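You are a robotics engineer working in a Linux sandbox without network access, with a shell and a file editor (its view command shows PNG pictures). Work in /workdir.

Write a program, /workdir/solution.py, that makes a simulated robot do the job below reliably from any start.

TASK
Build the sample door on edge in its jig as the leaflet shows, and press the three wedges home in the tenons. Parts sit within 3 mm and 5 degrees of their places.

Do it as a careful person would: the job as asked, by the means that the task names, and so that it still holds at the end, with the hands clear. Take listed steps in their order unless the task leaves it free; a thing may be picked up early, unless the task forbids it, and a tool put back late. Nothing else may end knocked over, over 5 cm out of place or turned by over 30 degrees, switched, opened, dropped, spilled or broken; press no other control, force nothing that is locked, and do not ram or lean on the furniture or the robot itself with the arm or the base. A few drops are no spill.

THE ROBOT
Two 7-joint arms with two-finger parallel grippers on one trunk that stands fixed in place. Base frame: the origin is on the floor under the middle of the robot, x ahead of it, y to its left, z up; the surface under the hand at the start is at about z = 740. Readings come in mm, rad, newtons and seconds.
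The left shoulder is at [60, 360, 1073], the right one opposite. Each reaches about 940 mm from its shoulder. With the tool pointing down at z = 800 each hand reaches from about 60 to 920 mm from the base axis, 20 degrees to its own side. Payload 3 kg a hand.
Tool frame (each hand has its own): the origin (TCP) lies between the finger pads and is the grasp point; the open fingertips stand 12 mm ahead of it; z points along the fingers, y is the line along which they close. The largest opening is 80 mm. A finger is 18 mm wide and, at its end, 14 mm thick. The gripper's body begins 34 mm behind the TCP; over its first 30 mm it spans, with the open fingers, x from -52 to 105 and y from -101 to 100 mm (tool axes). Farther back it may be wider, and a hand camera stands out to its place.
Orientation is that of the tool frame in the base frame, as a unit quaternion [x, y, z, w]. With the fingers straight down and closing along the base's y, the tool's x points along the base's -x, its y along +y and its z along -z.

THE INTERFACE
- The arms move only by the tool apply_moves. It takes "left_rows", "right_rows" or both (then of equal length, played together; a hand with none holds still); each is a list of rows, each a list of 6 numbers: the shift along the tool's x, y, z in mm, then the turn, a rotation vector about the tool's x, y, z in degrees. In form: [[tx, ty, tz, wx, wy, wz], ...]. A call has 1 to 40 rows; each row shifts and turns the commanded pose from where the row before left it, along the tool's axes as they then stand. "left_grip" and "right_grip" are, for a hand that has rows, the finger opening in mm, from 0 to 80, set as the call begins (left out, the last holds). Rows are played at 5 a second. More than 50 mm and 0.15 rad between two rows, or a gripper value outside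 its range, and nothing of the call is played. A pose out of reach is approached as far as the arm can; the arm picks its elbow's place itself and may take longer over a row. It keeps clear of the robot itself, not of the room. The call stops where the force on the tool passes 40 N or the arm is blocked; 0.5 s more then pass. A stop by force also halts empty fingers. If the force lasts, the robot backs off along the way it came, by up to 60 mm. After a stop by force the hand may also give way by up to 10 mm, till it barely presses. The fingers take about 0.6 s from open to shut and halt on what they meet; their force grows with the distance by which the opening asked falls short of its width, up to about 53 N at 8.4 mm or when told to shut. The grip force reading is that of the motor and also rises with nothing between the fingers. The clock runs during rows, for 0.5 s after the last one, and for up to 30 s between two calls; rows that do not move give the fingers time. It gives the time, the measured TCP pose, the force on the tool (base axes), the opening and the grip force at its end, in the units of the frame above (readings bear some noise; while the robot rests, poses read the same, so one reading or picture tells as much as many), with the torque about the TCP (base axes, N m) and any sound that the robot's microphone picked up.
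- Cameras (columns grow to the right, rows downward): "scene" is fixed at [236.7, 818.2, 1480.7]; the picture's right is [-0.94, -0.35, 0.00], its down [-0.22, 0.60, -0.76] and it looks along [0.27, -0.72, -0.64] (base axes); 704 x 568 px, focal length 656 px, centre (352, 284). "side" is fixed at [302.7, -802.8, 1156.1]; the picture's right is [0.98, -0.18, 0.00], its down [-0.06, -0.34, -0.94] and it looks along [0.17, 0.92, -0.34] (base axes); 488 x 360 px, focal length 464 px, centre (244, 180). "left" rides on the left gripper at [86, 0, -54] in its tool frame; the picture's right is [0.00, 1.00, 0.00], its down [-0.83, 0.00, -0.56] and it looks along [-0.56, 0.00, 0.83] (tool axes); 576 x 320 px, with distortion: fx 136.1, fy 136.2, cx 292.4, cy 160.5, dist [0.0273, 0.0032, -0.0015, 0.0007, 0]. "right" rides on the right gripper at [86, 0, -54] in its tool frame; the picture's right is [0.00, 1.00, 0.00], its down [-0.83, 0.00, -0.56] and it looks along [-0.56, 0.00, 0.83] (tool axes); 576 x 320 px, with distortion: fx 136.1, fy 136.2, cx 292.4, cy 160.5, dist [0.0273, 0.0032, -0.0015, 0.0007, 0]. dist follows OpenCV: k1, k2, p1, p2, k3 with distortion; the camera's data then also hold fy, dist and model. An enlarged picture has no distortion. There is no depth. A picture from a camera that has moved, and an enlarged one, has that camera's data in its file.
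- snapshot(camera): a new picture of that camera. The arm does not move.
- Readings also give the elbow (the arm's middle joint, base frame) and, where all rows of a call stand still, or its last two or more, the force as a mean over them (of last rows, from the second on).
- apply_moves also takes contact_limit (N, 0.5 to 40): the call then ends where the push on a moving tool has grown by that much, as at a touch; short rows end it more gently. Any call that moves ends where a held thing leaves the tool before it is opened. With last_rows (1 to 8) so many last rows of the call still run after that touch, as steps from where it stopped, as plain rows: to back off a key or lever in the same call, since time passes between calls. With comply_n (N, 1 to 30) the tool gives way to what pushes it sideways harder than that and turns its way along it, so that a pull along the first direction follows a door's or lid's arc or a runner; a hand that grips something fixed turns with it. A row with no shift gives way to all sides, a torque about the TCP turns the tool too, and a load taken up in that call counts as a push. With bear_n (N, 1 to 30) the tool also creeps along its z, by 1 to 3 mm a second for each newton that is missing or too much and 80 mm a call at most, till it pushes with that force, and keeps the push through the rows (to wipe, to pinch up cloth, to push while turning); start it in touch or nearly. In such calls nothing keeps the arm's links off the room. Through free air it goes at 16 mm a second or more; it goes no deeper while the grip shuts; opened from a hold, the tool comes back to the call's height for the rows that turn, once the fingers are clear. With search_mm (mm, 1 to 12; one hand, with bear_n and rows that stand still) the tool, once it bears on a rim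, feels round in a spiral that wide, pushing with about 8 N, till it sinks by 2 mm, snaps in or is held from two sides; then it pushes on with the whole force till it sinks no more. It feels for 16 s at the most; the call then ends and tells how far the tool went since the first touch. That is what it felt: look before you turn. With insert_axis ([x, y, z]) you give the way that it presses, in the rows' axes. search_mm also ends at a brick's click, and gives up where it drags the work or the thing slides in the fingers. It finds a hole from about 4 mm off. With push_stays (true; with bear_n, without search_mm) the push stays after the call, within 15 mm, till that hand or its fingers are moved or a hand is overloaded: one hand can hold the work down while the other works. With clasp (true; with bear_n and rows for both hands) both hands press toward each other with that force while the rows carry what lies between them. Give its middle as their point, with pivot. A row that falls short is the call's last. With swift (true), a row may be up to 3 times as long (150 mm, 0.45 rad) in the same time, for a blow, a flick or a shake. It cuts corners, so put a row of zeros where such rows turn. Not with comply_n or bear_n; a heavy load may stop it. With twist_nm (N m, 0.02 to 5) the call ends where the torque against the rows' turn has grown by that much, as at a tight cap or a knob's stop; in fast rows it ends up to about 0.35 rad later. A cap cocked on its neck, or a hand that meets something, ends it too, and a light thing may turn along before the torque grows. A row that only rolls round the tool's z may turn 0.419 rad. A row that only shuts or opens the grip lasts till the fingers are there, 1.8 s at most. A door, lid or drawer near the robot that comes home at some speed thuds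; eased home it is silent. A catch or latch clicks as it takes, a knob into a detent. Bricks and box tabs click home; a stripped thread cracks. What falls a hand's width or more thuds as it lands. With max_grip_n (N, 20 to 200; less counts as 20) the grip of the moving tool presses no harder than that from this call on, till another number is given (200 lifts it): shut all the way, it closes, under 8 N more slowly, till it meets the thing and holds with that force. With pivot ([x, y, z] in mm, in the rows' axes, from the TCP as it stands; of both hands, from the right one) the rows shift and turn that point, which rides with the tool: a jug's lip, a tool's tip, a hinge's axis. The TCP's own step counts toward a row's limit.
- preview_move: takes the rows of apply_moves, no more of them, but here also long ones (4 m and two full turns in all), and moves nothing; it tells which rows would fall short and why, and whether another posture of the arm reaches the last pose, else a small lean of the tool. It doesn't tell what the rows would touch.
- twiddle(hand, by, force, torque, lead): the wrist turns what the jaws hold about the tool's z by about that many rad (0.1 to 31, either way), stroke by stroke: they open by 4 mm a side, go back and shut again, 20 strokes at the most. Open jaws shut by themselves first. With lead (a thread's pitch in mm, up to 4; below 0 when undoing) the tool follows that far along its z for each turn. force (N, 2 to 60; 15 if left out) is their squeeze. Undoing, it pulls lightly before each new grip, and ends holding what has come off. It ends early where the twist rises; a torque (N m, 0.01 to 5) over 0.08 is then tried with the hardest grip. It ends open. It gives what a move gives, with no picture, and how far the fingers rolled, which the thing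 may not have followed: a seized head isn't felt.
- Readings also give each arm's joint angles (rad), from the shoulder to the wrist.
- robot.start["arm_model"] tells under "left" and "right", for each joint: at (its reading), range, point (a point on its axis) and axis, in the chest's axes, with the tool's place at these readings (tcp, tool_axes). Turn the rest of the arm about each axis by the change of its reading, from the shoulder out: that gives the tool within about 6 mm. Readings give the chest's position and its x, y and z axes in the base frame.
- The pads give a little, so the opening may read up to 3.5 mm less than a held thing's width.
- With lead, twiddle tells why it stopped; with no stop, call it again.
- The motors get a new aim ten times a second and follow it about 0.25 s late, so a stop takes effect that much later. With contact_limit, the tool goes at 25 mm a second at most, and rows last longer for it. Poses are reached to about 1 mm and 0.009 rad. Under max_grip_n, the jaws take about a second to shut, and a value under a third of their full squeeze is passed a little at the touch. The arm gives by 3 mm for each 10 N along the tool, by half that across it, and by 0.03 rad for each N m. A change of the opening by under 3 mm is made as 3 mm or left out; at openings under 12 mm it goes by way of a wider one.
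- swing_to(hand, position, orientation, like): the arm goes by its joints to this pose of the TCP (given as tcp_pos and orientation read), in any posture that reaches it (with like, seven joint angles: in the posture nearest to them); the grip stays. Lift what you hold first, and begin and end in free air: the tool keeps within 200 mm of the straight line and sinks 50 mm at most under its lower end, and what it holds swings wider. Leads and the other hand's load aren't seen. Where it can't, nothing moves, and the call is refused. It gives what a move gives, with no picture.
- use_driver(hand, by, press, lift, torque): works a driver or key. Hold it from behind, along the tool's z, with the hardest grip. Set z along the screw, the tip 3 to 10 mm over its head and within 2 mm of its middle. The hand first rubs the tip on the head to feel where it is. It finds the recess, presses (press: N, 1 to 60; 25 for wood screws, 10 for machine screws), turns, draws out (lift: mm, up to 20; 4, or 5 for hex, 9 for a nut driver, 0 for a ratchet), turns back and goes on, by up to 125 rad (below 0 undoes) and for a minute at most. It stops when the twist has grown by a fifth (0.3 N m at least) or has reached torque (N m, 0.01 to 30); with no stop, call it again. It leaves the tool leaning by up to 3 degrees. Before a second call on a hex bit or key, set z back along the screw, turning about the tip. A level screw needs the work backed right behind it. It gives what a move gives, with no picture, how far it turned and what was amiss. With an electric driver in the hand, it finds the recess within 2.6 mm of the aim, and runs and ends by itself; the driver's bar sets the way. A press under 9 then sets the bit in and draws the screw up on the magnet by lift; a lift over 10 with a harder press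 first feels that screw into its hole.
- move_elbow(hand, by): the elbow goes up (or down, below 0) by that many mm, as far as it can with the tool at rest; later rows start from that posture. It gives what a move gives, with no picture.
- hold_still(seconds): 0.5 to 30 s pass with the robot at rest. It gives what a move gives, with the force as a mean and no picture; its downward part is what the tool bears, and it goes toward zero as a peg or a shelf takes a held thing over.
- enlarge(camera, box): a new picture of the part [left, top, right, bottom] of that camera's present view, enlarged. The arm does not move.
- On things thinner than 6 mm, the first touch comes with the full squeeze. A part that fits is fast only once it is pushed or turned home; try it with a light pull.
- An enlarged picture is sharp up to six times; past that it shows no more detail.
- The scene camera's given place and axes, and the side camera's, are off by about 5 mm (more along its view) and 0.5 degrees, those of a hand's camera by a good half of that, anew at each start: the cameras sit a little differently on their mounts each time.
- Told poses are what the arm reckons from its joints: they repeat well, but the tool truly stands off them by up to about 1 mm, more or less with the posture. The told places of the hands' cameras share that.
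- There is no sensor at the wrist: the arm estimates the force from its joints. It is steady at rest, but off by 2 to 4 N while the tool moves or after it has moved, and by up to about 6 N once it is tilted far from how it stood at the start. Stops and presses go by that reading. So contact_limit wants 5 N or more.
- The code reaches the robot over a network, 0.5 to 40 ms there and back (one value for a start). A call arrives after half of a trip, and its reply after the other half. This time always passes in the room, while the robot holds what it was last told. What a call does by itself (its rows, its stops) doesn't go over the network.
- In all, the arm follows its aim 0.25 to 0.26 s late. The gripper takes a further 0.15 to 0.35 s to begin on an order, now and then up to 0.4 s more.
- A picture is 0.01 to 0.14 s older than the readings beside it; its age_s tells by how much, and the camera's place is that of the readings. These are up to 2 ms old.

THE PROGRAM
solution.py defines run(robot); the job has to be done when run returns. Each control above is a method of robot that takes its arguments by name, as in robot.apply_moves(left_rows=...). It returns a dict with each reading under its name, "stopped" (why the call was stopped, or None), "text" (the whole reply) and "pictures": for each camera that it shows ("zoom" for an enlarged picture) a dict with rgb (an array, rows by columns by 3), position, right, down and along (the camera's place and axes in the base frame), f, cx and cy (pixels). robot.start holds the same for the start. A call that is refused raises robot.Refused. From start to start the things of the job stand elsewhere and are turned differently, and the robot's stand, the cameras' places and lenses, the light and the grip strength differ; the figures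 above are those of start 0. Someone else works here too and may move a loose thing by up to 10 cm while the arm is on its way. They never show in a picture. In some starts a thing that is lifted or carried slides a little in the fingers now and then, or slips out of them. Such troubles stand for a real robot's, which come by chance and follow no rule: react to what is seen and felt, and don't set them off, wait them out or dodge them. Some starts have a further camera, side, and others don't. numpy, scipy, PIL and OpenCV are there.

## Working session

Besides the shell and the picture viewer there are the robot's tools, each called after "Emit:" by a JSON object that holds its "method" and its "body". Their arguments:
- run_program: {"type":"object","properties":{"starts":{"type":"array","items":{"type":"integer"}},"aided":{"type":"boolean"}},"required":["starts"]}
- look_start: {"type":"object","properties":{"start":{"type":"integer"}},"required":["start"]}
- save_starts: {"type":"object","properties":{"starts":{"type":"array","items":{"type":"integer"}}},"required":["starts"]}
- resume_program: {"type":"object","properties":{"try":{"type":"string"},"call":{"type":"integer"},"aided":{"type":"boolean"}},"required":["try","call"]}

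Start 0 reads:
time_s: 0.0
left_tcp_pos: [598.3, 199.7, 1095.3]
left_orientation: [0.0, 1.0, 0.0, -0.001]
left_ft_force: [0.0, 0.0, 0.0]
left_wrist_torque: [0.0, 0.0, 0.0]
left_gripper_width: 80.0
left_gripper_force: 0.1
left_joint angles: [0.199, 0.024, 0.091, 1.974, -0.003, 1.143, 0.291]
left_elbow: [146.9, 335.0, 1386.9]
right_tcp_pos: [594.5, -267.0, 995.2]
right_orientation: [0.0, 1.0, 0.0, 0.0]
right_ft_force: [0.0, 0.0, 0.0]
right_wrist_torque: [0.0, 0.0, 0.0]
right_gripper_width: 80.0
right_gripper_force: 0.2
right_joint angles: [0.096, 0.073, 0.077, 2.183, -0.007, 0.885, 0.178]
right_elbow: [164.3, -343.8, 1382.0]
chest position: [-0.2, -0.0, 1073.2]
chest axes: [[1.0, 0.0, 0.0], [0.0, 1.0, 0.0], [0.0, 0.0, 1.0]]
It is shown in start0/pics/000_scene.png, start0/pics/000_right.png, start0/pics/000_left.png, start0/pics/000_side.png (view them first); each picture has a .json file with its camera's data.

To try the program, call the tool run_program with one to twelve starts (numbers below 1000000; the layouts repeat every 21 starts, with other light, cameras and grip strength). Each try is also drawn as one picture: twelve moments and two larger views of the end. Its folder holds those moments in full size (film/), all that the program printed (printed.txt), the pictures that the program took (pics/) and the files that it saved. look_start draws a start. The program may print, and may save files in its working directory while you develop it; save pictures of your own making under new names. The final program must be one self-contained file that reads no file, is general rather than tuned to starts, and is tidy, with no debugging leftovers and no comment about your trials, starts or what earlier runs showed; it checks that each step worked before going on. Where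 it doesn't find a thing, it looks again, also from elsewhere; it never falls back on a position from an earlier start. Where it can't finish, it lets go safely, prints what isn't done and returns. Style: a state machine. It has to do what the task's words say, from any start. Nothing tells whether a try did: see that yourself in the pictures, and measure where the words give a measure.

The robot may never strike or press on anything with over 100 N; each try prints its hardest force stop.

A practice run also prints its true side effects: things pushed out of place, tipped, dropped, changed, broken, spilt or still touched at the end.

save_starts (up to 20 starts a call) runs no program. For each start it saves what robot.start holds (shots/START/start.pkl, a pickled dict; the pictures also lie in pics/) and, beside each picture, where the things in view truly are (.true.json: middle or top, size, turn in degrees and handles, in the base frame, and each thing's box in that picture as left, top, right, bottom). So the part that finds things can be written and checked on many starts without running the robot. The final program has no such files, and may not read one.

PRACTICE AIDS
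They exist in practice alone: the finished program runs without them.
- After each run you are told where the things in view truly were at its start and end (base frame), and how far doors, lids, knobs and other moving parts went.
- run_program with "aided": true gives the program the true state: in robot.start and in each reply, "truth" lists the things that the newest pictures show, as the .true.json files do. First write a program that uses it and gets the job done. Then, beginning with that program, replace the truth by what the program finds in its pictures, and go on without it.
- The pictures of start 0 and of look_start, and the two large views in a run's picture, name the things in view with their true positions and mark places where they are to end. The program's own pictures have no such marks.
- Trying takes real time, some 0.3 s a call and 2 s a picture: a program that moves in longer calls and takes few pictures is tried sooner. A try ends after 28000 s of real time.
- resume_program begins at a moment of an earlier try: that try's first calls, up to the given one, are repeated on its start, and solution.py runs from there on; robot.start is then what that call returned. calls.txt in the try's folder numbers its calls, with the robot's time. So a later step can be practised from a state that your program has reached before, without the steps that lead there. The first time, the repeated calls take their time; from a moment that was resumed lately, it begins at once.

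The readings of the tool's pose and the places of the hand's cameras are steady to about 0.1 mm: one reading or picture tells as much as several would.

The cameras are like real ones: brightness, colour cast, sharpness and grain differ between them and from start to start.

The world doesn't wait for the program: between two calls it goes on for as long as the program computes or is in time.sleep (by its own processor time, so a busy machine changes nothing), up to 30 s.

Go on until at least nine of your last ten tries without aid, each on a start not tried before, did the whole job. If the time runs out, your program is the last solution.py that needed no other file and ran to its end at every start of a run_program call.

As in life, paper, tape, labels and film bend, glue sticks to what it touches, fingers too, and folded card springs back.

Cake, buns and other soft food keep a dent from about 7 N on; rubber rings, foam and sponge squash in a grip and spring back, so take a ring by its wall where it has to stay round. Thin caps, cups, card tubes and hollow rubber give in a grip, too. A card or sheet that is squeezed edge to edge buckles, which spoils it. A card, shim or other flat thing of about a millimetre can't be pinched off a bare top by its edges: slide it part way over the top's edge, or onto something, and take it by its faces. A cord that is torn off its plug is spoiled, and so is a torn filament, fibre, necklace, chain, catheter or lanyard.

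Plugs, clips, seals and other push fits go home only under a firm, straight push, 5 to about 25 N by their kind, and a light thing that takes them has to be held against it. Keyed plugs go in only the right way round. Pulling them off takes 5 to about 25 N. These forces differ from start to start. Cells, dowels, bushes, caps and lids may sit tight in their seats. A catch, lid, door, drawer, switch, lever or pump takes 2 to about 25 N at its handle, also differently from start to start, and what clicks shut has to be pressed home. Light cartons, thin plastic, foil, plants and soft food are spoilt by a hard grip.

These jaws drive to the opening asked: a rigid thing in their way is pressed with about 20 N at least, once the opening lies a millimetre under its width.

```bash
cd /workdir; ls -laR . | head -50; cat start0/pics/*.json; nproc; free -g; python3 -c "import cv2, scipy, numpy; print(cv2.__version__, scipy.__version__, numpy.__version__)"
```

```text
.:
total 16
drwxr-xr-x  4 agent agent 4096 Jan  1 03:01 .
drwxr-xr-x 22 root  root  4096 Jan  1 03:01 ..
drwxr-xr-x  2 agent agent 4096 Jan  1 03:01 pics
drwxr-xr-x  3 agent agent 4096 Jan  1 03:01 start0

./pics:
total 8
drwxr-xr-x 2 agent agent 4096 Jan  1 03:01 .
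drwxr-xr-x 4 agent agent 4096 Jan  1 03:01 ..

./start0:
total 12
drwxr-xr-x 3 agent agent 4096 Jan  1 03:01 .
drwxr-xr-x 4 agent agent 4096 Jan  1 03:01 ..
drwxr-xr-x 2 agent agent 4096 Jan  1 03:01 pics

./start0/pics:
total 1456
drwxr-xr-x 2 agent agent   4096 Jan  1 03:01 .
drwxr-xr-x 3 agent agent   4096 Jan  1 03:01 ..
-rw-r--r-- 1 agent agent    270 Jan  1  1970 000_left.json
-rw-r--r-- 1 agent agent 262071 Jan  1  1970 000_left.png
-rw-r--r-- 1 agent agent    273 Jan  1  1970 000_right.json
-rw-r--r-- 1 agent agent 286709 Jan  1  1970 000_right.png
-rw-r--r-- 1 agent agent    197 Jan  1  1970 000_scene.json
-rw-r--r-- 1 agent agent 637101 Jan  1  1970 000_scene.png
-rw-r--r-- 1 agent agent    194 Jan  1  1970 000_side.json
-rw-r--r-- 1 agent agent 275753 Jan  1  1970 000_side.png
{"position": [511.3, 199.5, 1149.8], "right": [0.0009, 1.0, 0.0025], "down": [0.8277, -0.002, 0.5611], "along": [0.5611, 0.0015, -0.8277], "f": 136.1, "cx": 292.4, "cy": 160.5, "fy": 136.2, "dist": [0.0273, 0.0032, -0.0015, 0.0007, 0], "model": "radial", "age_s": 0.013}{"position": [508.1, -267.6, 1050.3], "right": [-0.0001, 1.0, 0.0018], "down": [0.8272, -0.0009, 0.5619], "along": [0.5619, 0.0015, -0.8272], "f": 136.1, "cx": 292.4, "cy": 160.5, "fy": 136.2, "dist": [0.0273, 0.0032, -0.0015, 0.0007, 0], "model": "radial", "age_s": 0.018}{"position": [236.7, 818.2, 1480.7], "right": [-0.9377, -0.3475, 0.0], "down": [-0.2239, 0.6044, -0.7646], "along": [0.2657, -0.7169, -0.6445], "f": 655.6, "cx": 352.0, "cy": 284.0, "age_s": 0.091}{"position": [302.7, -802.8, 1156.1], "right": [0.984, -0.1781, 0.0], "down": [-0.0612, -0.3384, -0.939], "along": [0.1672, 0.924, -0.3439], "f": 464.0, "cx": 244.0, "cy": 180.0, "age_s": 0.075}2
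               total        used        free      shared  buff/cache   available
Mem:               3           0           3           0           0           3
Swap:              0           0           0
4.12.0 1.16.1 2.3.5
```

View /workdir/start0/pics/000_scene.png

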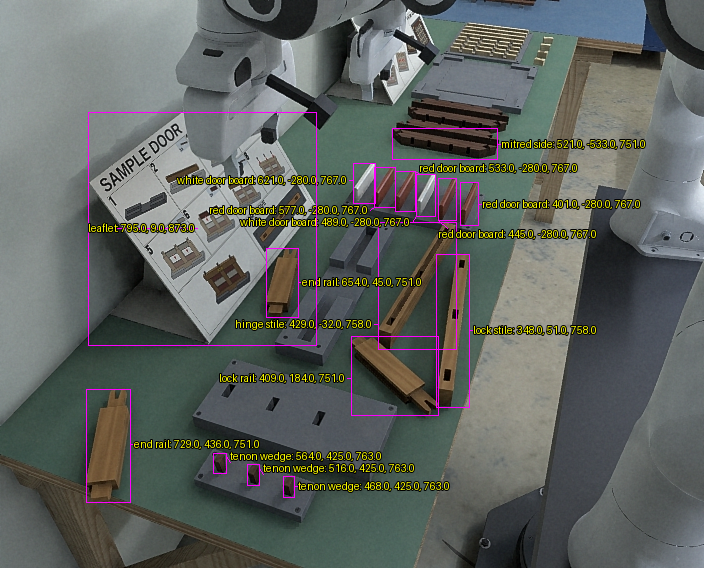

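View /workdir/start0/pics/000_right.png

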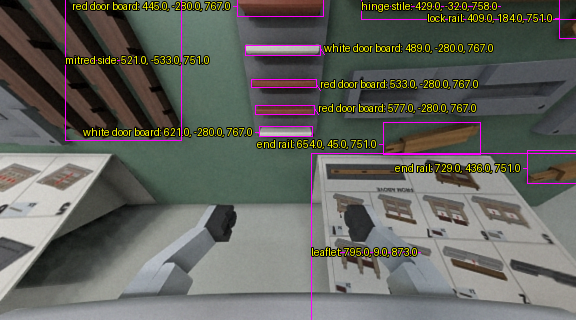

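View /workdir/start0/pics/000_left.png

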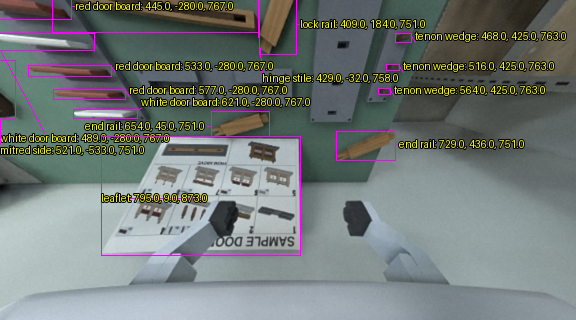

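View /workdir/start0/pics/000_side.png

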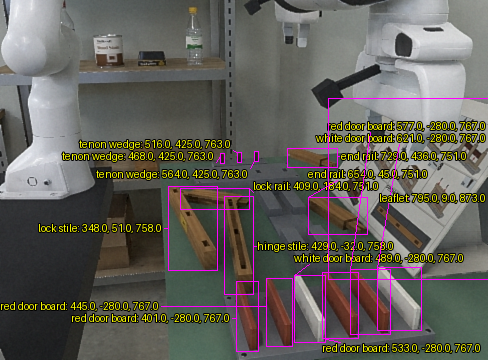

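Emit:
{"method": "save_starts", "body": {"starts": [0,1,2,3,4,5,6,7,8,9,10,11,12,13,14,15,16,17,18,19]}}

```text
shots/0: start.pkl, pics/000_scene.true.json, pics/000_right.true.json, pics/000_left.true.json, pics/000_side.true.json
shots/1: start.pkl, pics/000_scene.true.json, pics/000_right.true.json, pics/000_left.true.json, pics/000_side.true.json
shots/2: start.pkl, pics/000_scene.true.json, pics/000_right.true.json, pics/000_left.true.json, pics/000_side.true.json
shots/3: start.pkl, pics/000_scene.true.json, pics/000_right.true.json, pics/000_left.true.json, pics/000_side.true.json
shots/4: start.pkl, pics/000_scene.true.json, pics/000_right.true.json, pics/000_left.true.json, pics/000_side.true.json
shots/5: start.pkl, pics/000_scene.true.json, pics/000_right.true.json, pics/000_left.true.json, pics/000_side.true.json
shots/6: start.pkl, pics/000_scene.true.json, pics/000_right.true.json, pics/000_left.true.json, pics/000_side.true.json
shots/7: start.pkl, pics/000_scene.true.json, pics/000_right.true.json, pics/000_left.true.json, pics/000_side.true.json
shots/8: start.pkl, pics/000_scene.true.json, pics/000_right.true.json, pics/000_left.true.json, pics/000_side.true.json
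shots/9: start.pkl, pics/000_scene.true.json, pics/000_right.true.json, pics/000_left.true.json, pics/000_side.true.json
shots/10: start.pkl, pics/000_scene.true.json, pics/000_right.true.json, pics/000_left.true.json, pics/000_side.true.json
shots/11: start.pkl, pics/000_scene.true.json, pics/000_right.true.json, pics/000_left.true.json, pics/000_side.true.json
shots/12: start.pkl, pics/000_scene.true.json, pics/000_right.true.json, pics/000_left.true.json, pics/000_side.true.json
shots/13: start.pkl, pics/000_scene.true.json, pics/000_right.true.json, pics/000_left.true.json, pics/000_side.true.json
shots/14: start.pkl, pics/000_scene.true.json, pics/000_right.true.json, pics/000_left.true.json, pics/000_side.true.json
shots/15: start.pkl, pics/000_scene.true.json, pics/000_right.true.json, pics/000_left.true.json, pics/000_side.true.json
shots/16: start.pkl, pics/000_scene.true.json, pics/000_right.true.json, pics/000_left.true.json, pics/000_side.true.json
shots/17: start.pkl, pics/000_scene.true.json, pics/000_right.true.json, pics/000_left.true.json, pics/000_side.true.json
shots/18: start.pkl, pics/000_scene.true.json, pics/000_right.true.json, pics/000_left.true.json, pics/000_side.true.json
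shots/19: start.pkl, pics/000_scene.true.json, pics/000_right.true.json, pics/000_left.true.json, pics/000_side.true.json
```

```bash
cd /workdir; ls shots/0/pics; cat shots/0/pics/000_scene.true.json; python3 -c "
import pickle
s=pickle.load(open('shots/0/start.pkl','rb'))
for k,v in s.items():
    if k=='pictures':
        for c,p in v.items(): print(c,{a:(b if a!='rgb' else b.shape) for a,b in p.items()})
    else: print(k,v)
"
```

```text
000_left.json
000_left.png
000_left.true.json
000_right.json
000_right.png
000_right.true.json
000_scene.json
000_scene.png
000_scene.true.json
000_side.json
000_side.png
000_side.true.json
{"time_s": 0.0, "things": [{"name": "hinge stile", "centre": [429.0, -32.0, 758.0], "size": [320.0, 22.0, 36.0], "yaw": -94.0, "tilt": 0, "foot_top_z": [740.0, 776.0], "box": [378, 222, 456, 349]}, {"name": "lock stile", "centre": [348.0, 51.0, 758.0], "size": [320.0, 22.0, 36.0], "yaw": -81.0, "tilt": 0, "foot_top_z": [740.0, 776.0], "box": [436, 254, 469, 407]}, {"name": "end rail", "centre": [729.0, 436.0, 751.0], "size": [36.0, 22.0, 177.0], "yaw": 28.0, "tilt": 90, "foot_top_z": [740.0, 762.0], "box": [86, 389, 130, 502]}, {"name": "lock rail", "centre": [409.0, 184.0, 751.0], "size": [36.0, 22.0, 177.0], "yaw": 59.0, "tilt": 90, "foot_top_z": [740.0, 762.0], "box": [351, 336, 438, 415]}, {"name": "end rail", "centre": [654.0, 45.0, 751.0], "size": [36.0, 22.0, 177.0], "yaw": 16.0, "tilt": 90, "foot_top_z": [740.0, 762.0], "box": [266, 248, 298, 317]}, {"name": "red door board", "centre": [401.0, -280.0, 767.0], "size": [107.0, 9.0, 44.0], "yaw": -90.0, "tilt": 0, "foot_top_z": [745.0, 788.0], "box": [460, 182, 478, 225]}, {"name": "red door board", "centre": [533.0, -280.0, 767.0], "size": [107.0, 9.0, 44.0], "yaw": -90.0, "tilt": 0, "foot_top_z":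 [745.0, 788.0], "box": [395, 171, 415, 211]}, {"name": "white door board", "centre": [489.0, -280.0, 767.0], "size": [107.0, 9.0, 44.0], "yaw": -90.0, "tilt": 0, "foot_top_z": [745.0, 788.0], "box": [416, 174, 435, 216]}, {"name": "white door board", "centre": [621.0, -280.0, 767.0], "size": [107.0, 9.0, 44.0], "yaw": -90.0, "tilt": 0, "foot_top_z": [745.0, 788.0], "box": [353, 163, 375, 203]}, {"name": "red door board", "centre": [445.0, -280.0, 767.0], "size": [107.0, 9.0, 44.0], "yaw": -90.0, "tilt": 0, "foot_top_z": [745.0, 788.0], "box": [438, 178, 456, 220]}, {"name": "red door board", "centre": [577.0, -280.0, 767.0], "size": [107.0, 9.0, 44.0], "yaw": -90.0, "tilt": 0, "foot_top_z": [745.0, 788.0], "box": [374, 167, 395, 207]}, {"name": "tenon wedge", "centre": [468.0, 425.0, 763.0], "size": [14.0, 9.0, 38.0], "yaw": -90.0, "tilt": 0, "foot_top_z": [744.0, 782.0], "box": [283, 476, 294, 497]}, {"name": "tenon wedge", "centre": [516.0, 425.0, 763.0], "size": [14.0, 9.0, 38.0], "yaw": -90.0, "tilt": 0, "foot_top_z": [744.0, 782.0], "box": [247, 464, 259, 485]}, {"name": "tenon wedge", "centre": [564.0, 425.0, 763.0], "size": [14.0, 9.0, 38.0], "yaw": -90.0, "tilt": 0, "foot_top_z": [744.0, 782.0], "box": [213, 453, 226, 473]}, {"name": "mitred side", "centre": [521.0, -533.0, 751.0], "size": [250.0, 32.0, 22.0], "yaw": 0.0, "tilt": 0, "foot_top_z": [740.0, 762.0], "box": [392, 128, 497, 159]}, {"name": "leaflet", "centre": [795.0, 9.0, 873.0], "size": [420.0, 193.0, 265.0], "yaw": -91.0, "tilt": 0, "foot_top_z": [740.0, 1005.0], "box": [88, 112, 316, 345]}]}stopped None
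text time_s: 0.0
left_tcp_pos: [598.3, 199.7, 1095.3]
left_orientation: [0.0, 1.0, 0.0, -0.001]
left_ft_force: [0.0, 0.0, 0.0]
left_wrist_torque: [0.0, 0.0, 0.0]
left_gripper_width: 80.0
left_gripper_force: 0.1
left_joint angles: [0.199, 0.024, 0.091, 1.974, -0.003, 1.143, 0.291]
left_elbow: [146.9, 335.0, 1386.9]
right_tcp_pos: [594.5, -267.0, 995.2]
right_orientation: [0.0, 1.0, 0.0, 0.0]
right_ft_force: [0.0, 0.0, 0.0]
right_wrist_torque: [0.0, 0.0, 0.0]
right_gripper_width: 80.0
right_gripper_force: 0.2
right_joint angles: [0.096, 0.073, 0.077, 2.183, -0.007, 0.885, 0.178]
right_elbow: [164.3, -343.8, 1382.0]
chest position: [-0.2, -0.0, 1073.2]
chest axes: [[1.0, 0.0, 0.0], [0.0, 1.0, 0.0], [0.0, 0.0, 1.0]]
time_s 0.0
left_tcp_pos [598.3, 199.7, 1095.3]
left_orientation [0.0, 1.0, 0.0, -0.001]
left_ft_force [0.0, 0.0, 0.0]
left_wrist_torque [0.0, 0.0, 0.0]
left_gripper_width 80.0
left_gripper_force 0.1
left_joint angles [0.199, 0.024, 0.091, 1.974, -0.003, 1.143, 0.291]
left_elbow [146.9, 335.0, 1386.9]
right_tcp_pos [594.5, -267.0, 995.2]
right_orientation [0.0, 1.0, 0.0, 0.0]
right_ft_force [0.0, 0.0, 0.0]
right_wrist_torque [0.0, 0.0, 0.0]
right_gripper_width 80.0
right_gripper_force 0.2
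right_joint angles [0.096, 0.073, 0.077, 2.183, -0.007, 0.885, 0.178]
right_elbow [164.3, -343.8, 1382.0]
chest position [-0.2, -0.0, 1073.2]
chest axes [[1.0, 0.0, 0.0], [0.0, 1.0, 0.0], [0.0, 0.0, 1.0]]
scene {'position': array([ 236.7,  818.2, 1480.7]), 'right': array([-0.9377, -0.3475,  0.    ]), 'down': array([-0.2239,  0.6044, -0.7646]), 'along': array([ 0.2657, -0.7169, -0.6445]), 'f': 655.6, 'cx': 352.0, 'cy': 284.0, 'age_s': 0.091, 'rgb': (568, 704, 3)}
right {'position': array([ 508.1, -267.6, 1050.3]), 'right': array([-1.0e-04,  1.0e+00,  1.8e-03]), 'down': array([ 0.8272, -0.0009,  0.5619]), 'along': array([ 0.5619,  0.0015, -0.8272]), 'f': 136.1, 'cx': 292.4, 'cy': 160.5, 'fy': 136.2, 'dist': array([ 0.0273,  0.0032, -0.0015,  0.0007,  0.    ]), 'model': 'radial', 'age_s': 0.018, 'rgb': (320, 576, 3)}
left {'position': array([ 511.3,  199.5, 1149.8]), 'right': array([9.0e-04, 1.0e+00, 2.5e-03]), 'down': array([ 0.8277, -0.002 ,  0.5611]), 'along': array([ 0.5611,  0.0015, -0.8277]), 'f': 136.1, 'cx': 292.4, 'cy': 160.5, 'fy': 136.2, 'dist': array([ 0.0273,  0.0032, -0.0015,  0.0007,  0.    ]), 'model': 'radial', 'age_s': 0.013, 'rgb': (320, 576, 3)}
side {'position': array([ 302.7, -802.8, 1156.1]), 'right': array([ 0.984 , -0.1781,  0.    ]), 'down': array([-0.0612, -0.3384, -0.939 ]), 'along': array([ 0.1672,  0.924 , -0.3439]), 'f': 464.0, 'cx': 244.0, 'cy': 180.0, 'age_s': 0.075, 'rgb': (360, 488, 3)}
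arm_model {'left': {'at': [0.19949, 0.02426, 0.09093, 1.97467, -0.00279, 1.14371, 0.29095], 'range': [[-2.86234, 2.86234], [-1.72788, 1.72788], [-2.86234, 2.86234], [0.10472, 3.03687], [-2.86234, 2.86234], [-0.57596, 3.12414], [-3.64774, 2.07694]], 'point': [[60.0, 360.0, 0.0], [60.0, 360.0, 0.0], [67.5, 358.5, 315.9], [146.5, 334.9, 313.9], [514.0, 224.8, 229.5], [514.0, 224.8, 229.5], [598.2, 199.6, 122.4]], 'axis': [[0.0, 0.0, -1.0], [0.1982, 0.9802, 0.0], [-0.0238, 0.0048, -0.9997], [0.2864, 0.9581, -0.0022], [-0.8714, 0.2614, 0.4152], [0.2875, 0.9578, 0.0004], [0.0009, -0.0007, 1.0]], 'slides': [False, False, False, False, False, False, False], 'tcp': [598.1, 199.7, 22.4], 'tool_axes': [[-1.0, 0.0007, 0.0009], [0.0007, 1.0, 0.0007], [-0.0009, 0.0007, -1.0]]}, 'right': {'at': [0.09564, 0.07365, 0.07714, 2.18428, -0.00716, 0.88418, 0.17715], 'range': [[-2.86234, 2.86234], [-1.72788, 1.72788], [-2.86234, 2.86234], [0.10472, 3.03687], [-2.86234, 2.86234], [-0.57596, 3.12414], [-3.64774, 2.07694]], 'point': [[60.0, -360.0, 0.0], [60.0, -360.0, 0.0], [83.2, -357.8, 315.1], [164.2, -343.6, 309.1], [508.1, -282.6, 129.4], [508.1, -282.6, 129.4], [594.6, -267.1, 22.3]], 'axis': [[0.0, 0.0, 1.0], [-0.0955, 0.9954, 0.0], [0.0733, 0.007, 0.9973], [-0.1718, 0.9851, 0.0057], [0.7611, 0.1364, -0.6342], [-0.1763, 0.9843, 0.0001], [-0.0003, 0.0001, -1.0]], 'slides': [False, False, False, False, False, False, False], 'tcp': [594.6, -267.1, -77.7], 'tool_axes': [[-1.0, -0.0001, 0.0003], [-0.0001, 1.0, 0.0001], [-0.0003, 0.0001, -1.0]]}}
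```

View /workdir/shots/0/pics/000_scene.png

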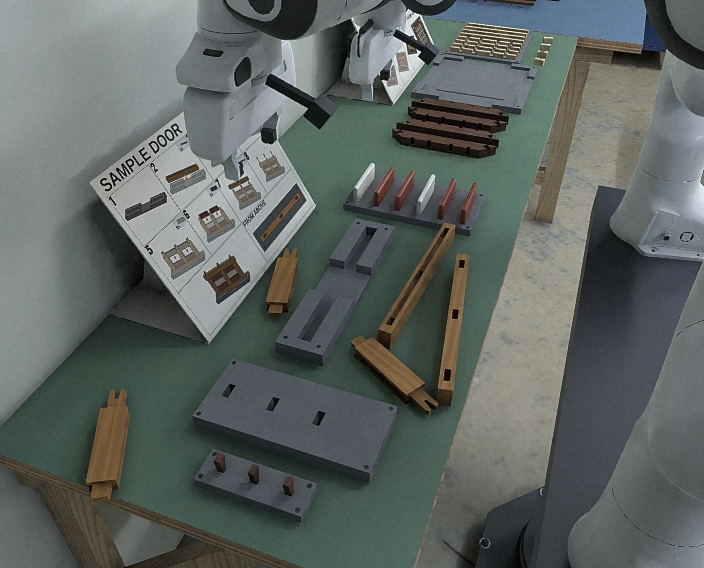

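```bash
cd /workdir; python3 -c "
from PIL import Image
for k in range(2):
    im=Image.new('RGB',(704*3,568*2))
    for i in range(6):
        a=Image.open(f'shots/{k*6+i+1}/pics/000_scene.png'); print(a.size)
        im.paste(a,((i%3)*704,(i//3)*568))
    im.save(f'pics/m{k}.png')
"
python3 - <<'E'
import json
for s in range(20):
    print('---',s)
    seen={}
    for c in ['scene','left','right','side']:
        try: t=json.load(open(f'/workdir/shots/{s}/pics/000_{c}.true.json'))['things']
        except Exception as e: continue
        for x in t: seen[(x['name'],tuple(x['centre']))]=x
    if s<6:
      for k in sorted(seen):
        x=seen[k]; print(x['name'],x['centre'],x['size'],x['yaw'],x['tilt'],x['foot_top_z'])
E
```

```text
(704, 568)
(704, 568)
(704, 568)
(704, 568)
(704, 568)
(704, 568)
(704, 568)
(704, 568)
(704, 568)
(704, 568)
(704, 568)
(704, 568)
--- 0
end rail [654.0, 45.0, 751.0] [36.0, 22.0, 177.0] 16.0 90 [740.0, 762.0]
end rail [729.0, 436.0, 751.0] [36.0, 22.0, 177.0] 28.0 90 [740.0, 762.0]
hinge stile [429.0, -32.0, 758.0] [320.0, 22.0, 36.0] -94.0 0 [740.0, 776.0]
leaflet [795.0, 9.0, 873.0] [420.0, 193.0, 265.0] -91.0 0 [740.0, 1005.0]
lock rail [409.0, 184.0, 751.0] [36.0, 22.0, 177.0] 59.0 90 [740.0, 762.0]
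lock stile [348.0, 51.0, 758.0] [320.0, 22.0, 36.0] -81.0 0 [740.0, 776.0]
mitred side [521.0, -533.0, 751.0] [250.0, 32.0, 22.0] 0.0 0 [740.0, 762.0]
red door board [401.0, -280.0, 767.0] [107.0, 9.0, 44.0] -90.0 0 [745.0, 788.0]
red door board [445.0, -280.0, 767.0] [107.0, 9.0, 44.0] -90.0 0 [745.0, 788.0]
red door board [533.0, -280.0, 767.0] [107.0, 9.0, 44.0] -90.0 0 [745.0, 788.0]
red door board [577.0, -280.0, 767.0] [107.0, 9.0, 44.0] -90.0 0 [745.0, 788.0]
tenon wedge [468.0, 425.0, 763.0] [14.0, 9.0, 38.0] -90.0 0 [744.0, 782.0]
tenon wedge [516.0, 425.0, 763.0] [14.0, 9.0, 38.0] -90.0 0 [744.0, 782.0]
tenon wedge [564.0, 425.0, 763.0] [14.0, 9.0, 38.0] -90.0 0 [744.0, 782.0]
white door board [489.0, -280.0, 767.0] [107.0, 9.0, 44.0] -90.0 0 [745.0, 788.0]
white door board [621.0, -280.0, 767.0] [107.0, 9.0, 44.0] -90.0 0 [745.0, 788.0]
--- 1
end rail [536.0, 159.0, 800.0] [36.0, 22.0, 177.0] -100.0 63 [749.0, 851.0]
end rail [853.0, 265.0, 751.0] [36.0, 22.0, 177.0] 37.0 90 [740.0, 762.0]
hinge stile [538.0, 11.0, 758.0] [320.0, 22.0, 36.0] -94.0 0 [740.0, 776.0]
leaflet [871.0, -53.0, 873.0] [420.0, 193.0, 265.0] -93.0 0 [740.0, 1005.0]
lock rail [572.0, -107.0, 758.0] [36.0, 22.0, 177.0] -176.0 90 [740.0, 776.0]
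lock stile [432.0, 118.0, 758.0] [320.0, 22.0, 36.0] 82.0 0 [740.0, 776.0]
mitred side [621.0, -583.0, 751.0] [250.0, 32.0, 22.0] 0.0 0 [740.0, 762.0]
red door board [501.0, -330.0, 767.0] [107.0, 9.0, 44.0] -90.0 0 [745.0, 788.0]
red door board [545.0, -330.0, 767.0] [107.0, 9.0, 44.0] -90.0 0 [745.0, 788.0]
red door board [633.0, -330.0, 767.0] [107.0, 9.0, 44.0] -90.0 0 [745.0, 788.0]
red door board [677.0, -330.0, 767.0] [107.0, 9.0, 44.0] -90.0 0 [745.0, 788.0]
tenon wedge [568.0, 375.0, 763.0] [14.0, 9.0, 38.0] -90.0 0 [744.0, 782.0]
tenon wedge [616.0, 375.0, 763.0] [14.0, 9.0, 38.0] -90.0 0 [744.0, 782.0]
tenon wedge [664.0, 375.0, 763.0] [14.0, 9.0, 38.0] -90.0 0 [744.0, 782.0]
white door board [589.0, -330.0, 767.0] [107.0, 9.0, 44.0] -90.0 0 [745.0, 788.0]
white door board [721.0, -330.0, 767.0] [107.0, 9.0, 44.0] -90.0 0 [745.0, 788.0]
--- 2
end rail [384.0, 109.0, 751.0] [36.0, 22.0, 177.0] 110.0 90 [740.0, 762.0]
end rail [715.0, 218.0, 751.0] [36.0, 22.0, 177.0] -176.0 90 [740.0, 762.0]
hinge stile [506.0, -80.0, 758.0] [320.0, 22.0, 36.0] -90.0 0 [740.0, 776.0]
leaflet [840.0, -80.0, 873.0] [420.0, 193.0, 265.0] -90.0 0 [740.0, 1005.0]
lock rail [489.0, -115.0, 787.0] [36.0, 22.0, 177.0] -73.0 90 [776.0, 798.0]
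lock stile [467.0, -148.0, 758.0] [320.0, 22.0, 36.0] -89.0 0 [740.0, 776.0]
red door board [451.0, -380.0, 767.0] [107.0, 9.0, 44.0] -90.0 0 [745.0, 788.0]
red door board [495.0, -380.0, 767.0] [107.0, 9.0, 44.0] -90.0 0 [745.0, 788.0]
red door board [583.0, -380.0, 767.0] [107.0, 9.0, 44.0] -90.0 0 [745.0, 788.0]
red door board [627.0, -380.0, 767.0] [107.0, 9.0, 44.0] -90.0 0 [745.0, 788.0]
tenon wedge [518.0, 325.0, 763.0] [14.0, 9.0, 38.0] -90.0 0 [744.0, 782.0]
tenon wedge [566.0, 325.0, 763.0] [14.0, 9.0, 38.0] -90.0 0 [744.0, 782.0]
tenon wedge [614.0, 325.0, 763.0] [14.0, 9.0, 38.0] -90.0 0 [744.0, 782.0]
white door board [539.0, -380.0, 767.0] [107.0, 9.0, 44.0] -90.0 0 [745.0, 788.0]
white door board [671.0, -380.0, 767.0] [107.0, 9.0, 44.0] -90.0 0 [745.0, 788.0]
--- 3
end rail [804.0, 41.0, 758.0] [36.0, 22.0, 177.0] -163.0 90 [740.0, 776.0]
end rail [843.0, 193.0, 751.0] [36.0, 22.0, 177.0] -40.0 90 [740.0, 762.0]
hinge stile [633.0, -26.0, 758.0] [320.0, 22.0, 36.0] 98.0 0 [740.0, 776.0]
leaflet [940.0, -80.0, 873.0] [420.0, 193.0, 265.0] -90.0 0 [740.0, 1005.0]
lock rail [784.0, 378.0, 751.0] [36.0, 22.0, 177.0] 16.0 90 [740.0, 762.0]
lock stile [497.0, -48.0, 758.0] [320.0, 22.0, 36.0] -100.0 0 [740.0, 776.0]
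red door board [551.0, -380.0, 767.0] [107.0, 9.0, 44.0] -90.0 0 [745.0, 788.0]
red door board [595.0, -380.0, 767.0] [107.0, 9.0, 44.0] -90.0 0 [745.0, 788.0]
red door board [683.0, -380.0, 767.0] [107.0, 9.0, 44.0] -90.0 0 [745.0, 788.0]
red door board [727.0, -380.0, 767.0] [107.0, 9.0, 44.0] -90.0 0 [745.0, 788.0]
tenon wedge [618.0, 325.0, 763.0] [14.0, 9.0, 38.0] -90.0 0 [744.0, 782.0]
tenon wedge [666.0, 325.0, 763.0] [14.0, 9.0, 38.0] -90.0 0 [744.0, 782.0]
tenon wedge [714.0, 325.0, 763.0] [14.0, 9.0, 38.0] -90.0 0 [744.0, 782.0]
white door board [639.0, -380.0, 767.0] [107.0, 9.0, 44.0] -90.0 0 [745.0, 788.0]
white door board [771.0, -380.0, 767.0] [107.0, 9.0, 44.0] -90.0 0 [745.0, 788.0]
--- 4
end rail [671.0, 276.0, 775.0] [36.0, 22.0, 177.0] -87.0 90 [764.0, 786.0]
end rail [718.0, 230.0, 763.0] [36.0, 22.0, 177.0] -93.0 80 [737.0, 788.0]
hinge stile [516.0, -2.0, 758.0] [320.0, 22.0, 36.0] 104.0 0 [740.0, 776.0]
leaflet [827.0, -36.0, 873.0] [420.0, 193.0, 265.0] -88.0 0 [740.0, 1005.0]
lock rail [685.0, 149.0, 758.0] [36.0, 22.0, 177.0] -107.0 90 [740.0, 776.0]
lock stile [400.0, 19.0, 758.0] [320.0, 22.0, 36.0] 95.0 0 [740.0, 776.0]
mitred side [571.0, -533.0, 751.0] [250.0, 32.0, 22.0] 0.0 0 [740.0, 762.0]
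red door board [451.0, -280.0, 767.0] [107.0, 9.0, 44.0] -90.0 0 [745.0, 788.0]
red door board [495.0, -280.0, 767.0] [107.0, 9.0, 44.0] -90.0 0 [745.0, 788.0]
red door board [583.0, -280.0, 767.0] [107.0, 9.0, 44.0] -90.0 0 [745.0, 788.0]
red door board [627.0, -280.0, 767.0] [107.0, 9.0, 44.0] -90.0 0 [745.0, 788.0]
tenon wedge [518.0, 425.0, 763.0] [14.0, 9.0, 38.0] -90.0 0 [744.0, 782.0]
tenon wedge [566.0, 425.0, 763.0] [14.0, 9.0, 38.0] -90.0 0 [744.0, 782.0]
tenon wedge [614.0, 425.0, 763.0] [14.0, 9.0, 38.0] -90.0 0 [744.0, 782.0]
white door board [539.0, -280.0, 767.0] [107.0, 9.0, 44.0] -90.0 0 [745.0, 788.0]
white door board [671.0, -280.0, 767.0] [107.0, 9.0, 44.0] -90.0 0 [745.0, 788.0]
--- 5
end rail [731.0, -68.0, 755.0] [36.0, 22.0, 177.0] 161.0 92 [739.0, 771.0]
end rail [750.0, -164.0, 751.0] [36.0, 22.0, 177.0] 166.0 90 [740.0, 762.0]
hinge stile [594.0, -140.0, 758.0] [320.0, 22.0, 36.0] -92.0 0 [740.0, 776.0]
lock rail [714.0, 201.0, 775.0] [36.0, 22.0, 177.0] 174.0 90 [764.0, 786.0]
lock stile [534.0, -63.0, 758.0] [320.0, 22.0, 36.0] -93.0 0 [740.0, 776.0]
red door board [501.0, -430.0, 767.0] [107.0, 9.0, 44.0] -90.0 0 [745.0, 788.0]
red door board [545.0, -430.0, 767.0] [107.0, 9.0, 44.0] -90.0 0 [745.0, 788.0]
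red door board [633.0, -430.0, 767.0] [107.0, 9.0, 44.0] -90.0 0 [745.0, 788.0]
red door board [677.0, -430.0, 767.0] [107.0, 9.0, 44.0] -90.0 0 [745.0, 788.0]
tenon wedge [568.0, 275.0, 763.0] [14.0, 9.0, 38.0] -90.0 0 [744.0, 782.0]
tenon wedge [616.0, 275.0, 763.0] [14.0, 9.0, 38.0] -90.0 0 [744.0, 782.0]
tenon wedge [664.0, 275.0, 763.0] [14.0, 9.0, 38.0] -90.0 0 [744.0, 782.0]
white door board [589.0, -430.0, 767.0] [107.0, 9.0, 44.0] -90.0 0 [745.0, 788.0]
white door board [721.0, -430.0, 767.0] [107.0, 9.0, 44.0] -90.0 0 [745.0, 788.0]
--- 6
--- 7
--- 8
--- 9
--- 10
--- 11
--- 12
--- 13
--- 14
--- 15
--- 16
--- 17
--- 18
--- 19
```

View /workdir/pics/m0.png

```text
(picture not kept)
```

View /workdir/pics/m1.png

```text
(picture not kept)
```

```bash
cd /workdir; python3 - <<'E'
import json
for s in range(20):
    seen={}
    cams=[]
    for c in ['scene','left','right','side']:
        try: t=json.load(open(f'/workdir/shots/{s}/pics/000_{c}.true.json'))['things']; cams.append(c)
        except Exception as e: continue
        for x in t: seen[(x['name'],tuple(x['centre']))]=x
    w=[k[1] for k in sorted(seen) if k[0]=='tenon wedge']
    print('---',s,cams[3:],'wedge',w[0] if w else None)
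    for k in sorted(seen):
        x=seen[k]
        if 'rail' in k[0] or 'stile' in k[0] or 'leaf' in k[0]: print('  ',x['name'],[int(v) for v in x['centre']],x['yaw'],x['tilt'],x['foot_top_z'])
E
cat > solution.py <<'E'
import numpy as np
from PIL import Image
def run(robot):
    r = robot.apply_moves(left_rows=[[20,40,-20,0,0,0]]*6, right_rows=[[20,-30,-20,0,0,0]]*6)
    print(r['text']); print(list(r['pictures']))
    print(dir(robot))
    t=[x for x in robot.start['truth']] if 'truth' in robot.start else None
    print(t)
    for box in ([500,150,704,330],):
        r = robot.enlarge(camera='scene', box=[290,20,630,340]); print(r['text'], r['pictures']['zoom']['rgb'].shape)
    for box in ([310,40,480,170],[450,60,620,200],[290,120,460,270],[410,150,590,330]):
        r = robot.enlarge(camera='scene', box=box); print(r['text'], r['pictures']['zoom']['rgb'].shape)
E
```

```text
--- 0 ['side'] wedge (468.0, 425.0, 763.0)
   end rail [654, 45, 751] 16.0 90 [740.0, 762.0]
   end rail [729, 436, 751] 28.0 90 [740.0, 762.0]
   hinge stile [429, -32, 758] -94.0 0 [740.0, 776.0]
   leaflet [795, 9, 873] -91.0 0 [740.0, 1005.0]
   lock rail [409, 184, 751] 59.0 90 [740.0, 762.0]
   lock stile [348, 51, 758] -81.0 0 [740.0, 776.0]
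--- 1 ['side'] wedge (568.0, 375.0, 763.0)
   end rail [536, 159, 800] -100.0 63 [749.0, 851.0]
   end rail [853, 265, 751] 37.0 90 [740.0, 762.0]
   hinge stile [538, 11, 758] -94.0 0 [740.0, 776.0]
   leaflet [871, -53, 873] -93.0 0 [740.0, 1005.0]
   lock rail [572, -107, 758] -176.0 90 [740.0, 776.0]
   lock stile [432, 118, 758] 82.0 0 [740.0, 776.0]
--- 2 ['side'] wedge (518.0, 325.0, 763.0)
   end rail [384, 109, 751] 110.0 90 [740.0, 762.0]
   end rail [715, 218, 751] -176.0 90 [740.0, 762.0]
   hinge stile [506, -80, 758] -90.0 0 [740.0, 776.0]
   leaflet [840, -80, 873] -90.0 0 [740.0, 1005.0]
   lock rail [489, -115, 787] -73.0 90 [776.0, 798.0]
   lock stile [467, -148, 758] -89.0 0 [740.0, 776.0]
--- 3 ['side'] wedge (618.0, 325.0, 763.0)
   end rail [804, 41, 758] -163.0 90 [740.0, 776.0]
   end rail [843, 193, 751] -40.0 90 [740.0, 762.0]
   hinge stile [633, -26, 758] 98.0 0 [740.0, 776.0]
   leaflet [940, -80, 873] -90.0 0 [740.0, 1005.0]
   lock rail [784, 378, 751] 16.0 90 [740.0, 762.0]
   lock stile [497, -48, 758] -100.0 0 [740.0, 776.0]
--- 4 ['side'] wedge (518.0, 425.0, 763.0)
   end rail [671, 276, 775] -87.0 90 [764.0, 786.0]
   end rail [718, 230, 763] -93.0 80 [737.0, 788.0]
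   hinge stile [516, -2, 758] 104.0 0 [740.0, 776.0]
   leaflet [827, -36, 873] -88.0 0 [740.0, 1005.0]
   lock rail [685, 149, 758] -107.0 90 [740.0, 776.0]
   lock stile [400, 19, 758] 95.0 0 [740.0, 776.0]
--- 5 ['side'] wedge (568.0, 275.0, 763.0)
   end rail [731, -68, 755] 161.0 92 [739.0, 771.0]
   end rail [750, -164, 751] 166.0 90 [740.0, 762.0]
   hinge stile [594, -140, 758] -92.0 0 [740.0, 776.0]
   lock rail [714, 201, 775] 174.0 90 [764.0, 786.0]
   lock stile [534, -63, 758] -93.0 0 [740.0, 776.0]
--- 6 ['side'] wedge (468.0, 425.0, 763.0)
   end rail [553, 380, 758] 87.0 90 [740.0, 776.0]
   end rail [625, 26, 751] -8.0 90 [740.0, 762.0]
   hinge stile [441, -12, 758] 95.0 0 [740.0, 776.0]
   leaflet [770, -37, 873] -91.0 0 [740.0, 1005.0]
   lock rail [727, 273, 751] -121.0 90 [740.0, 762.0]
   lock stile [358, 93, 758] -87.0 0 [740.0, 776.0]
--- 7 ['side'] wedge (518.0, 425.0, 763.0)
   end rail [459, 26, 751] 173.0 90 [740.0, 762.0]
   end rail [797, 273, 751] 67.0 90 [740.0, 762.0]
   hinge stile [519, -35, 758] 92.0 0 [740.0, 776.0]
   leaflet [840, 20, 873] -90.0 0 [740.0, 1005.0]
   lock rail [388, 200, 751] 92.0 90 [740.0, 762.0]
   lock stile [385, -16, 758] -94.0 0 [740.0, 776.0]
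--- 8 ['side'] wedge (368.0, 375.0, 763.0)
   end rail [233, 368, 758] 171.0 90 [740.0, 776.0]
   end rail [319, 113, 758] -124.0 90 [740.0, 776.0]
   hinge stile [348, 9, 758] 85.0 0 [740.0, 776.0]
   leaflet [690, -30, 873] -90.0 0 [740.0, 1005.0]
   lock rail [432, -94, 784] -52.0 90 [766.0, 802.0]
   lock stile [291, -30, 758] -90.0 0 [740.0, 776.0]
--- 9 ['side'] wedge (418.0, 375.0, 763.0)
   end rail [294, 141, 751] -128.0 90 [740.0, 762.0]
   end rail [574, 229, 775] 127.0 90 [764.0, 786.0]
   hinge stile [424, -96, 758] 86.0 0 [740.0, 776.0]
   leaflet [740, -30, 873] -90.0 0 [740.0, 1005.0]
   lock rail [381, 433, 751] 156.0 90 [740.0, 762.0]
   lock stile [298, -84, 758] 88.0 0 [740.0, 776.0]
--- 10 ['side'] wedge (418.0, 325.0, 763.0)
   end rail [358, 339, 751] 148.0 90 [740.0, 762.0]
   end rail [577, 36, 751] 176.0 90 [740.0, 762.0]
   hinge stile [428, -104, 758] -93.0 0 [740.0, 776.0]
   leaflet [715, -30, 873] -84.0 0 [740.0, 1005.0]
   lock rail [699, 279, 751] -97.0 90 [740.0, 762.0]
   lock stile [347, -110, 758] -94.0 0 [740.0, 776.0]
--- 11 ['side'] wedge (418.0, 475.0, 763.0)
   end rail [305, 169, 751] -5.0 90 [740.0, 762.0]
   end rail [665, 449, 751] 160.0 90 [740.0, 762.0]
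   hinge stile [573, 69, 758] -93.0 0 [740.0, 776.0]
   leaflet [721, 124, 873] -90.0 0 [740.0, 1005.0]
   lock rail [291, 412, 751] 164.0 90 [740.0, 762.0]
   lock stile [424, 41, 758] 94.0 0 [740.0, 776.0]
--- 12 ['side'] wedge (568.0, 425.0, 763.0)
   end rail [762, 425, 751] -61.0 90 [740.0, 762.0]
   end rail [894, 233, 751] -155.0 90 [740.0, 762.0]
   hinge stile [527, -24, 758] -90.0 0 [740.0, 776.0]
   lock rail [463, 204, 751] 81.0 90 [740.0, 762.0]
   lock stile [447, -102, 758] 91.0 0 [740.0, 776.0]
--- 13 ['side'] wedge (568.0, 275.0, 763.0)
   end rail [475, 33, 751] -151.0 90 [740.0, 762.0]
   end rail [653, 82, 751] -90.0 90 [740.0, 762.0]
   hinge stile [568, -123, 758] -86.0 0 [740.0, 776.0]
   leaflet [877, -54, 873] -95.0 0 [740.0, 1005.0]
   lock rail [653, -230, 773] 177.0 88 [751.0, 796.0]
   lock stile [443, -230, 758] -95.0 0 [740.0, 776.0]
--- 14 ['side'] wedge (368.0, 375.0, 763.0)
   end rail [394, -2, 779] -96.0 73 [742.0, 816.0]
   end rail [545, -50, 751] -1.0 90 [740.0, 762.0]
   hinge stile [356, 5, 758] -91.0 0 [740.0, 776.0]
   leaflet [687, 13, 873] -91.0 0 [740.0, 1005.0]
   lock rail [534, 60, 765] -13.0 79 [736.0, 794.0]
   lock stile [298, -43, 758] -94.0 0 [740.0, 776.0]
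--- 15 ['side'] wedge (518.0, 425.0, 763.0)
   end rail [679, 146, 751] 9.0 90 [740.0, 762.0]
   end rail [699, -65, 751] -172.0 90 [740.0, 762.0]
   hinge stile [521, -6, 758] -96.0 0 [740.0, 776.0]
   leaflet [826, 109, 873] -88.0 0 [740.0, 1005.0]
   lock rail [453, 164, 767] -81.0 76 [736.0, 798.0]
   lock stile [404, 52, 758] -80.0 0 [740.0, 776.0]
--- 16 ['side'] wedge (418.0, 425.0, 763.0)
   end rail [404, 241, 774] 56.0 88 [759.0, 789.0]
   end rail [664, 369, 751] 175.0 90 [740.0, 762.0]
   hinge stile [397, -21, 758] 85.0 0 [740.0, 776.0]
   leaflet [746, 13, 873] -90.0 0 [740.0, 1005.0]
   lock rail [597, 155, 751] 172.0 90 [740.0, 762.0]
   lock stile [308, -10, 758] -80.0 0 [740.0, 776.0]
--- 17 ['side'] wedge (518.0, 475.0, 763.0)
   end rail [446, 276, 751] 90.0 90 [740.0, 762.0]
   end rail [562, 528, 751] 95.0 90 [740.0, 762.0]
   hinge stile [676, 49, 758] 84.0 0 [740.0, 776.0]
   leaflet [826, 63, 873] -92.0 0 [740.0, 1005.0]
   lock rail [450, 176, 751] 88.0 90 [740.0, 762.0]
   lock stile [394, -169, 758] 80.0 0 [740.0, 776.0]
--- 18 ['side'] wedge (418.0, 325.0, 763.0)
   end rail [413, 379, 751] -81.0 90 [740.0, 762.0]
   end rail [626, 260, 751] 5.0 90 [740.0, 762.0]
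   hinge stile [423, -144, 758] -85.0 0 [740.0, 776.0]
   leaflet [740, -80, 873] -90.0 0 [740.0, 1005.0]
   lock rail [389, 76, 751] 48.0 90 [740.0, 762.0]
   lock stile [341, -80, 758] -90.0 0 [740.0, 776.0]
--- 19 ['side'] wedge (568.0, 475.0, 763.0)
   end rail [740, -7, 758] 147.0 90 [740.0, 776.0]
   end rail [819, 432, 751] -120.0 90 [740.0, 762.0]
   hinge stile [572, 132, 758] -100.0 0 [740.0, 776.0]
   leaflet [872, 67, 873] -97.0 0 [740.0, 1005.0]
   lock rail [743, 111, 818] -179.0 60 [758.0, 879.0]
   lock stile [456, -8, 758] -95.0 0 [740.0, 776.0]
```

Emit:
{"method": "run_program", "body": {"starts": [3], "aided": true}}

```text
start 3: the program ran to its end; ended at 2 s after 6 calls; force stops 0; side effects: none; picture: runs/002_start3/film.png
truly, at the start (base frame, mm): hinge stile middle [633.0, -26.0, 758.0], turned 98.0 degrees; lock stile middle [497.0, -48.0, 758.0], turned -100.0 degrees; end rail middle [804.0, 41.0, 758.0], turned -163.0 degrees; lock rail middle [784.0, 378.0, 751.0], turned 16.0 degrees; end rail middle [843.0, 193.0, 751.0], turned -40.0 degrees; red door board middle [551.0, -380.0, 767.0], turned -90.0 degrees; red door board middle [683.0, -380.0, 767.0], turned -90.0 degrees; white door board middle [639.0, -380.0, 767.0], turned -90.0 degrees; white door board middle [771.0, -380.0, 767.0], turned -90.0 degrees; red door board middle [595.0, -380.0, 767.0], turned -90.0 degrees; red door board middle [727.0, -380.0, 767.0], turned -90.0 degrees; tenon wedge middle [618.0, 325.0, 763.0], turned -90.0 degrees; tenon wedge middle [666.0, 325.0, 763.0], turned -90.0 degrees; tenon wedge middle [714.0, 325.0, 763.0], turned -90.0 degrees; leaflet middle [940.0, -80.0, 873.0], turned -90.0 degrees
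truly, at the end (base frame, mm): hinge stile middle [633.0, -26.0, 758.0], turned 98.0 degrees; lock stile middle [497.0, -48.0, 758.0], turned -100.0 degrees; end rail middle [804.0, 41.0, 758.0], turned -163.0 degrees; lock rail middle [784.0, 378.0, 751.0], turned 16.0 degrees; end rail middle [843.0, 193.0, 751.0], turned -40.0 degrees; red door board middle [551.0, -380.0, 767.0], turned -90.0 degrees; red door board middle [683.0, -380.0, 767.0], turned -90.0 degrees; white door board middle [639.0, -380.0, 767.0], turned -90.0 degrees; white door board middle [771.0, -380.0, 767.0], turned -90.0 degrees; red door board middle [595.0, -380.0, 767.0], turned -90.0 degrees; red door board middle [727.0, -380.0, 767.0], turned -90.0 degrees; tenon wedge middle [618.0, 325.0, 763.0], turned -90.0 degrees; tenon wedge middle [666.0, 325.0, 763.0], turned -90.0 degrees; tenon wedge middle [714.0, 325.0, 763.0], turned -90.0 degrees
'__subclasshook__', '__weakref__', '_answer', '_n', 'start']
[{'name': 'hinge stile', 'centre': [633.0, -26.0, 758.0], 'size': [320.0, 22.0, 36.0], 'yaw': 98.0, 'tilt': 0, 'foot_top_z': [740.0, 776.0]}, {'name': 'lock stile', 'centre': [497.0, -48.0, 758.0], 'size': [320.0, 22.0, 36.0], 'yaw': -100.0, 'tilt': 0, 'foot_top_z': [740.0, 776.0]}, {'name': 'end rail', 'centre': [804.0, 41.0, 758.0], 'size': [36.0, 22.0, 177.0], 'yaw': -163.0, 'tilt': 90, 'foot_top_z': [740.0, 776.0]}, {'name': 'lock rail', 'centre': [784.0, 378.0, 751.0], 'size': [36.0, 22.0, 177.0], 'yaw': 16.0, 'tilt': 90, 'foot_top_z': [740.0, 762.0]}, {'name': 'end rail', 'centre': [843.0, 193.0, 751.0], 'size': [36.0, 22.0, 177.0], 'yaw': -40.0, 'tilt': 90, 'foot_top_z': [740.0, 762.0]}, {'name': 'red door board', 'centre': [551.0, -380.0, 767.0], 'size': [107.0, 9.0, 44.0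], 'yaw': -90.0, 'tilt': 0, 'foot_top_z': [745.0, 788.0]}, {'name': 'red door board', 'centre': [683.0, -380.0, 767.0], 'size': [107.0, 9.0, 44.0], 'yaw': -90.0, 'tilt': 0, 'foot_top_z': [745.0, 788.0]}, {'name': 'white door board', 'centre': [639.0, -380.0, 767.0], 'size': [107.0, 9.0, 44.0], 'yaw': -90.0, 'tilt': 0, 'foot_top_z': [745.0, 788.0]}, {'name': 'white door board', 'centre': [771.0, -380.0, 767.0], 'size': [107.0, 9.0, 44.0], 'yaw': -90.0, 'tilt': 0, 'foot_top_z': [745.0, 788.0]}, {'name': 'red door board', 'centre': [595.0, -380.0, 767.0], 'size': [107.0, 9.0, 44.0], 'yaw': -90.0, 'tilt': 0, 'foot_top_z': [745.0, 788.0]}, {'name': 'red door board', 'centre': [727.0, -380.0, 767.0], 'size': [107.0, 9.0, 44.0], 'yaw': -90.0, 'tilt': 0, 'foot_top_z': [745.0, 788.0]}, {'name': 'tenon wedge', 'centre': [618.0, 325.0, 763.0], 'size': [14.0, 9.0, 38.0], 'yaw': -90.0, 'tilt': 0, 'foot_top_z': [744.0, 782.0]}, {'name': 'tenon wedge', 'centre': [666.0, 325.0, 763.0], 'size': [14.0, 9.0, 38.0], 'yaw': -90.0, 'tilt': 0, 'foot_top_z': [744.0, 782.0]}, {'name': 'tenon wedge', 'centre': [714.0, 325.0, 763.0], 'size': [14.0, 9.0, 38.0], 'yaw': -90.0, 'tilt': 0, 'foot_top_z': [744.0, 782.0]}, {'name': 'leaflet', 'centre': [940.0, -80.0, 873.0], 'size': [420.0, 193.0, 265.0], 'yaw': -90.0, 'tilt': 0, 'foot_top_z': [740.0, 1005.0]}]
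1.77 times; it has an f, cx and cy of its own (568, 704, 3)
4.14 times; it has an f, cx and cy of its own (568, 704, 3)
4.06 times; it has an f, cx and cy of its own (568, 704, 3)
3.79 times; it has an f, cx and cy of its own (568, 704, 3)
3.16 times; it has an f, cx and cy of its own (568, 704, 3)
```

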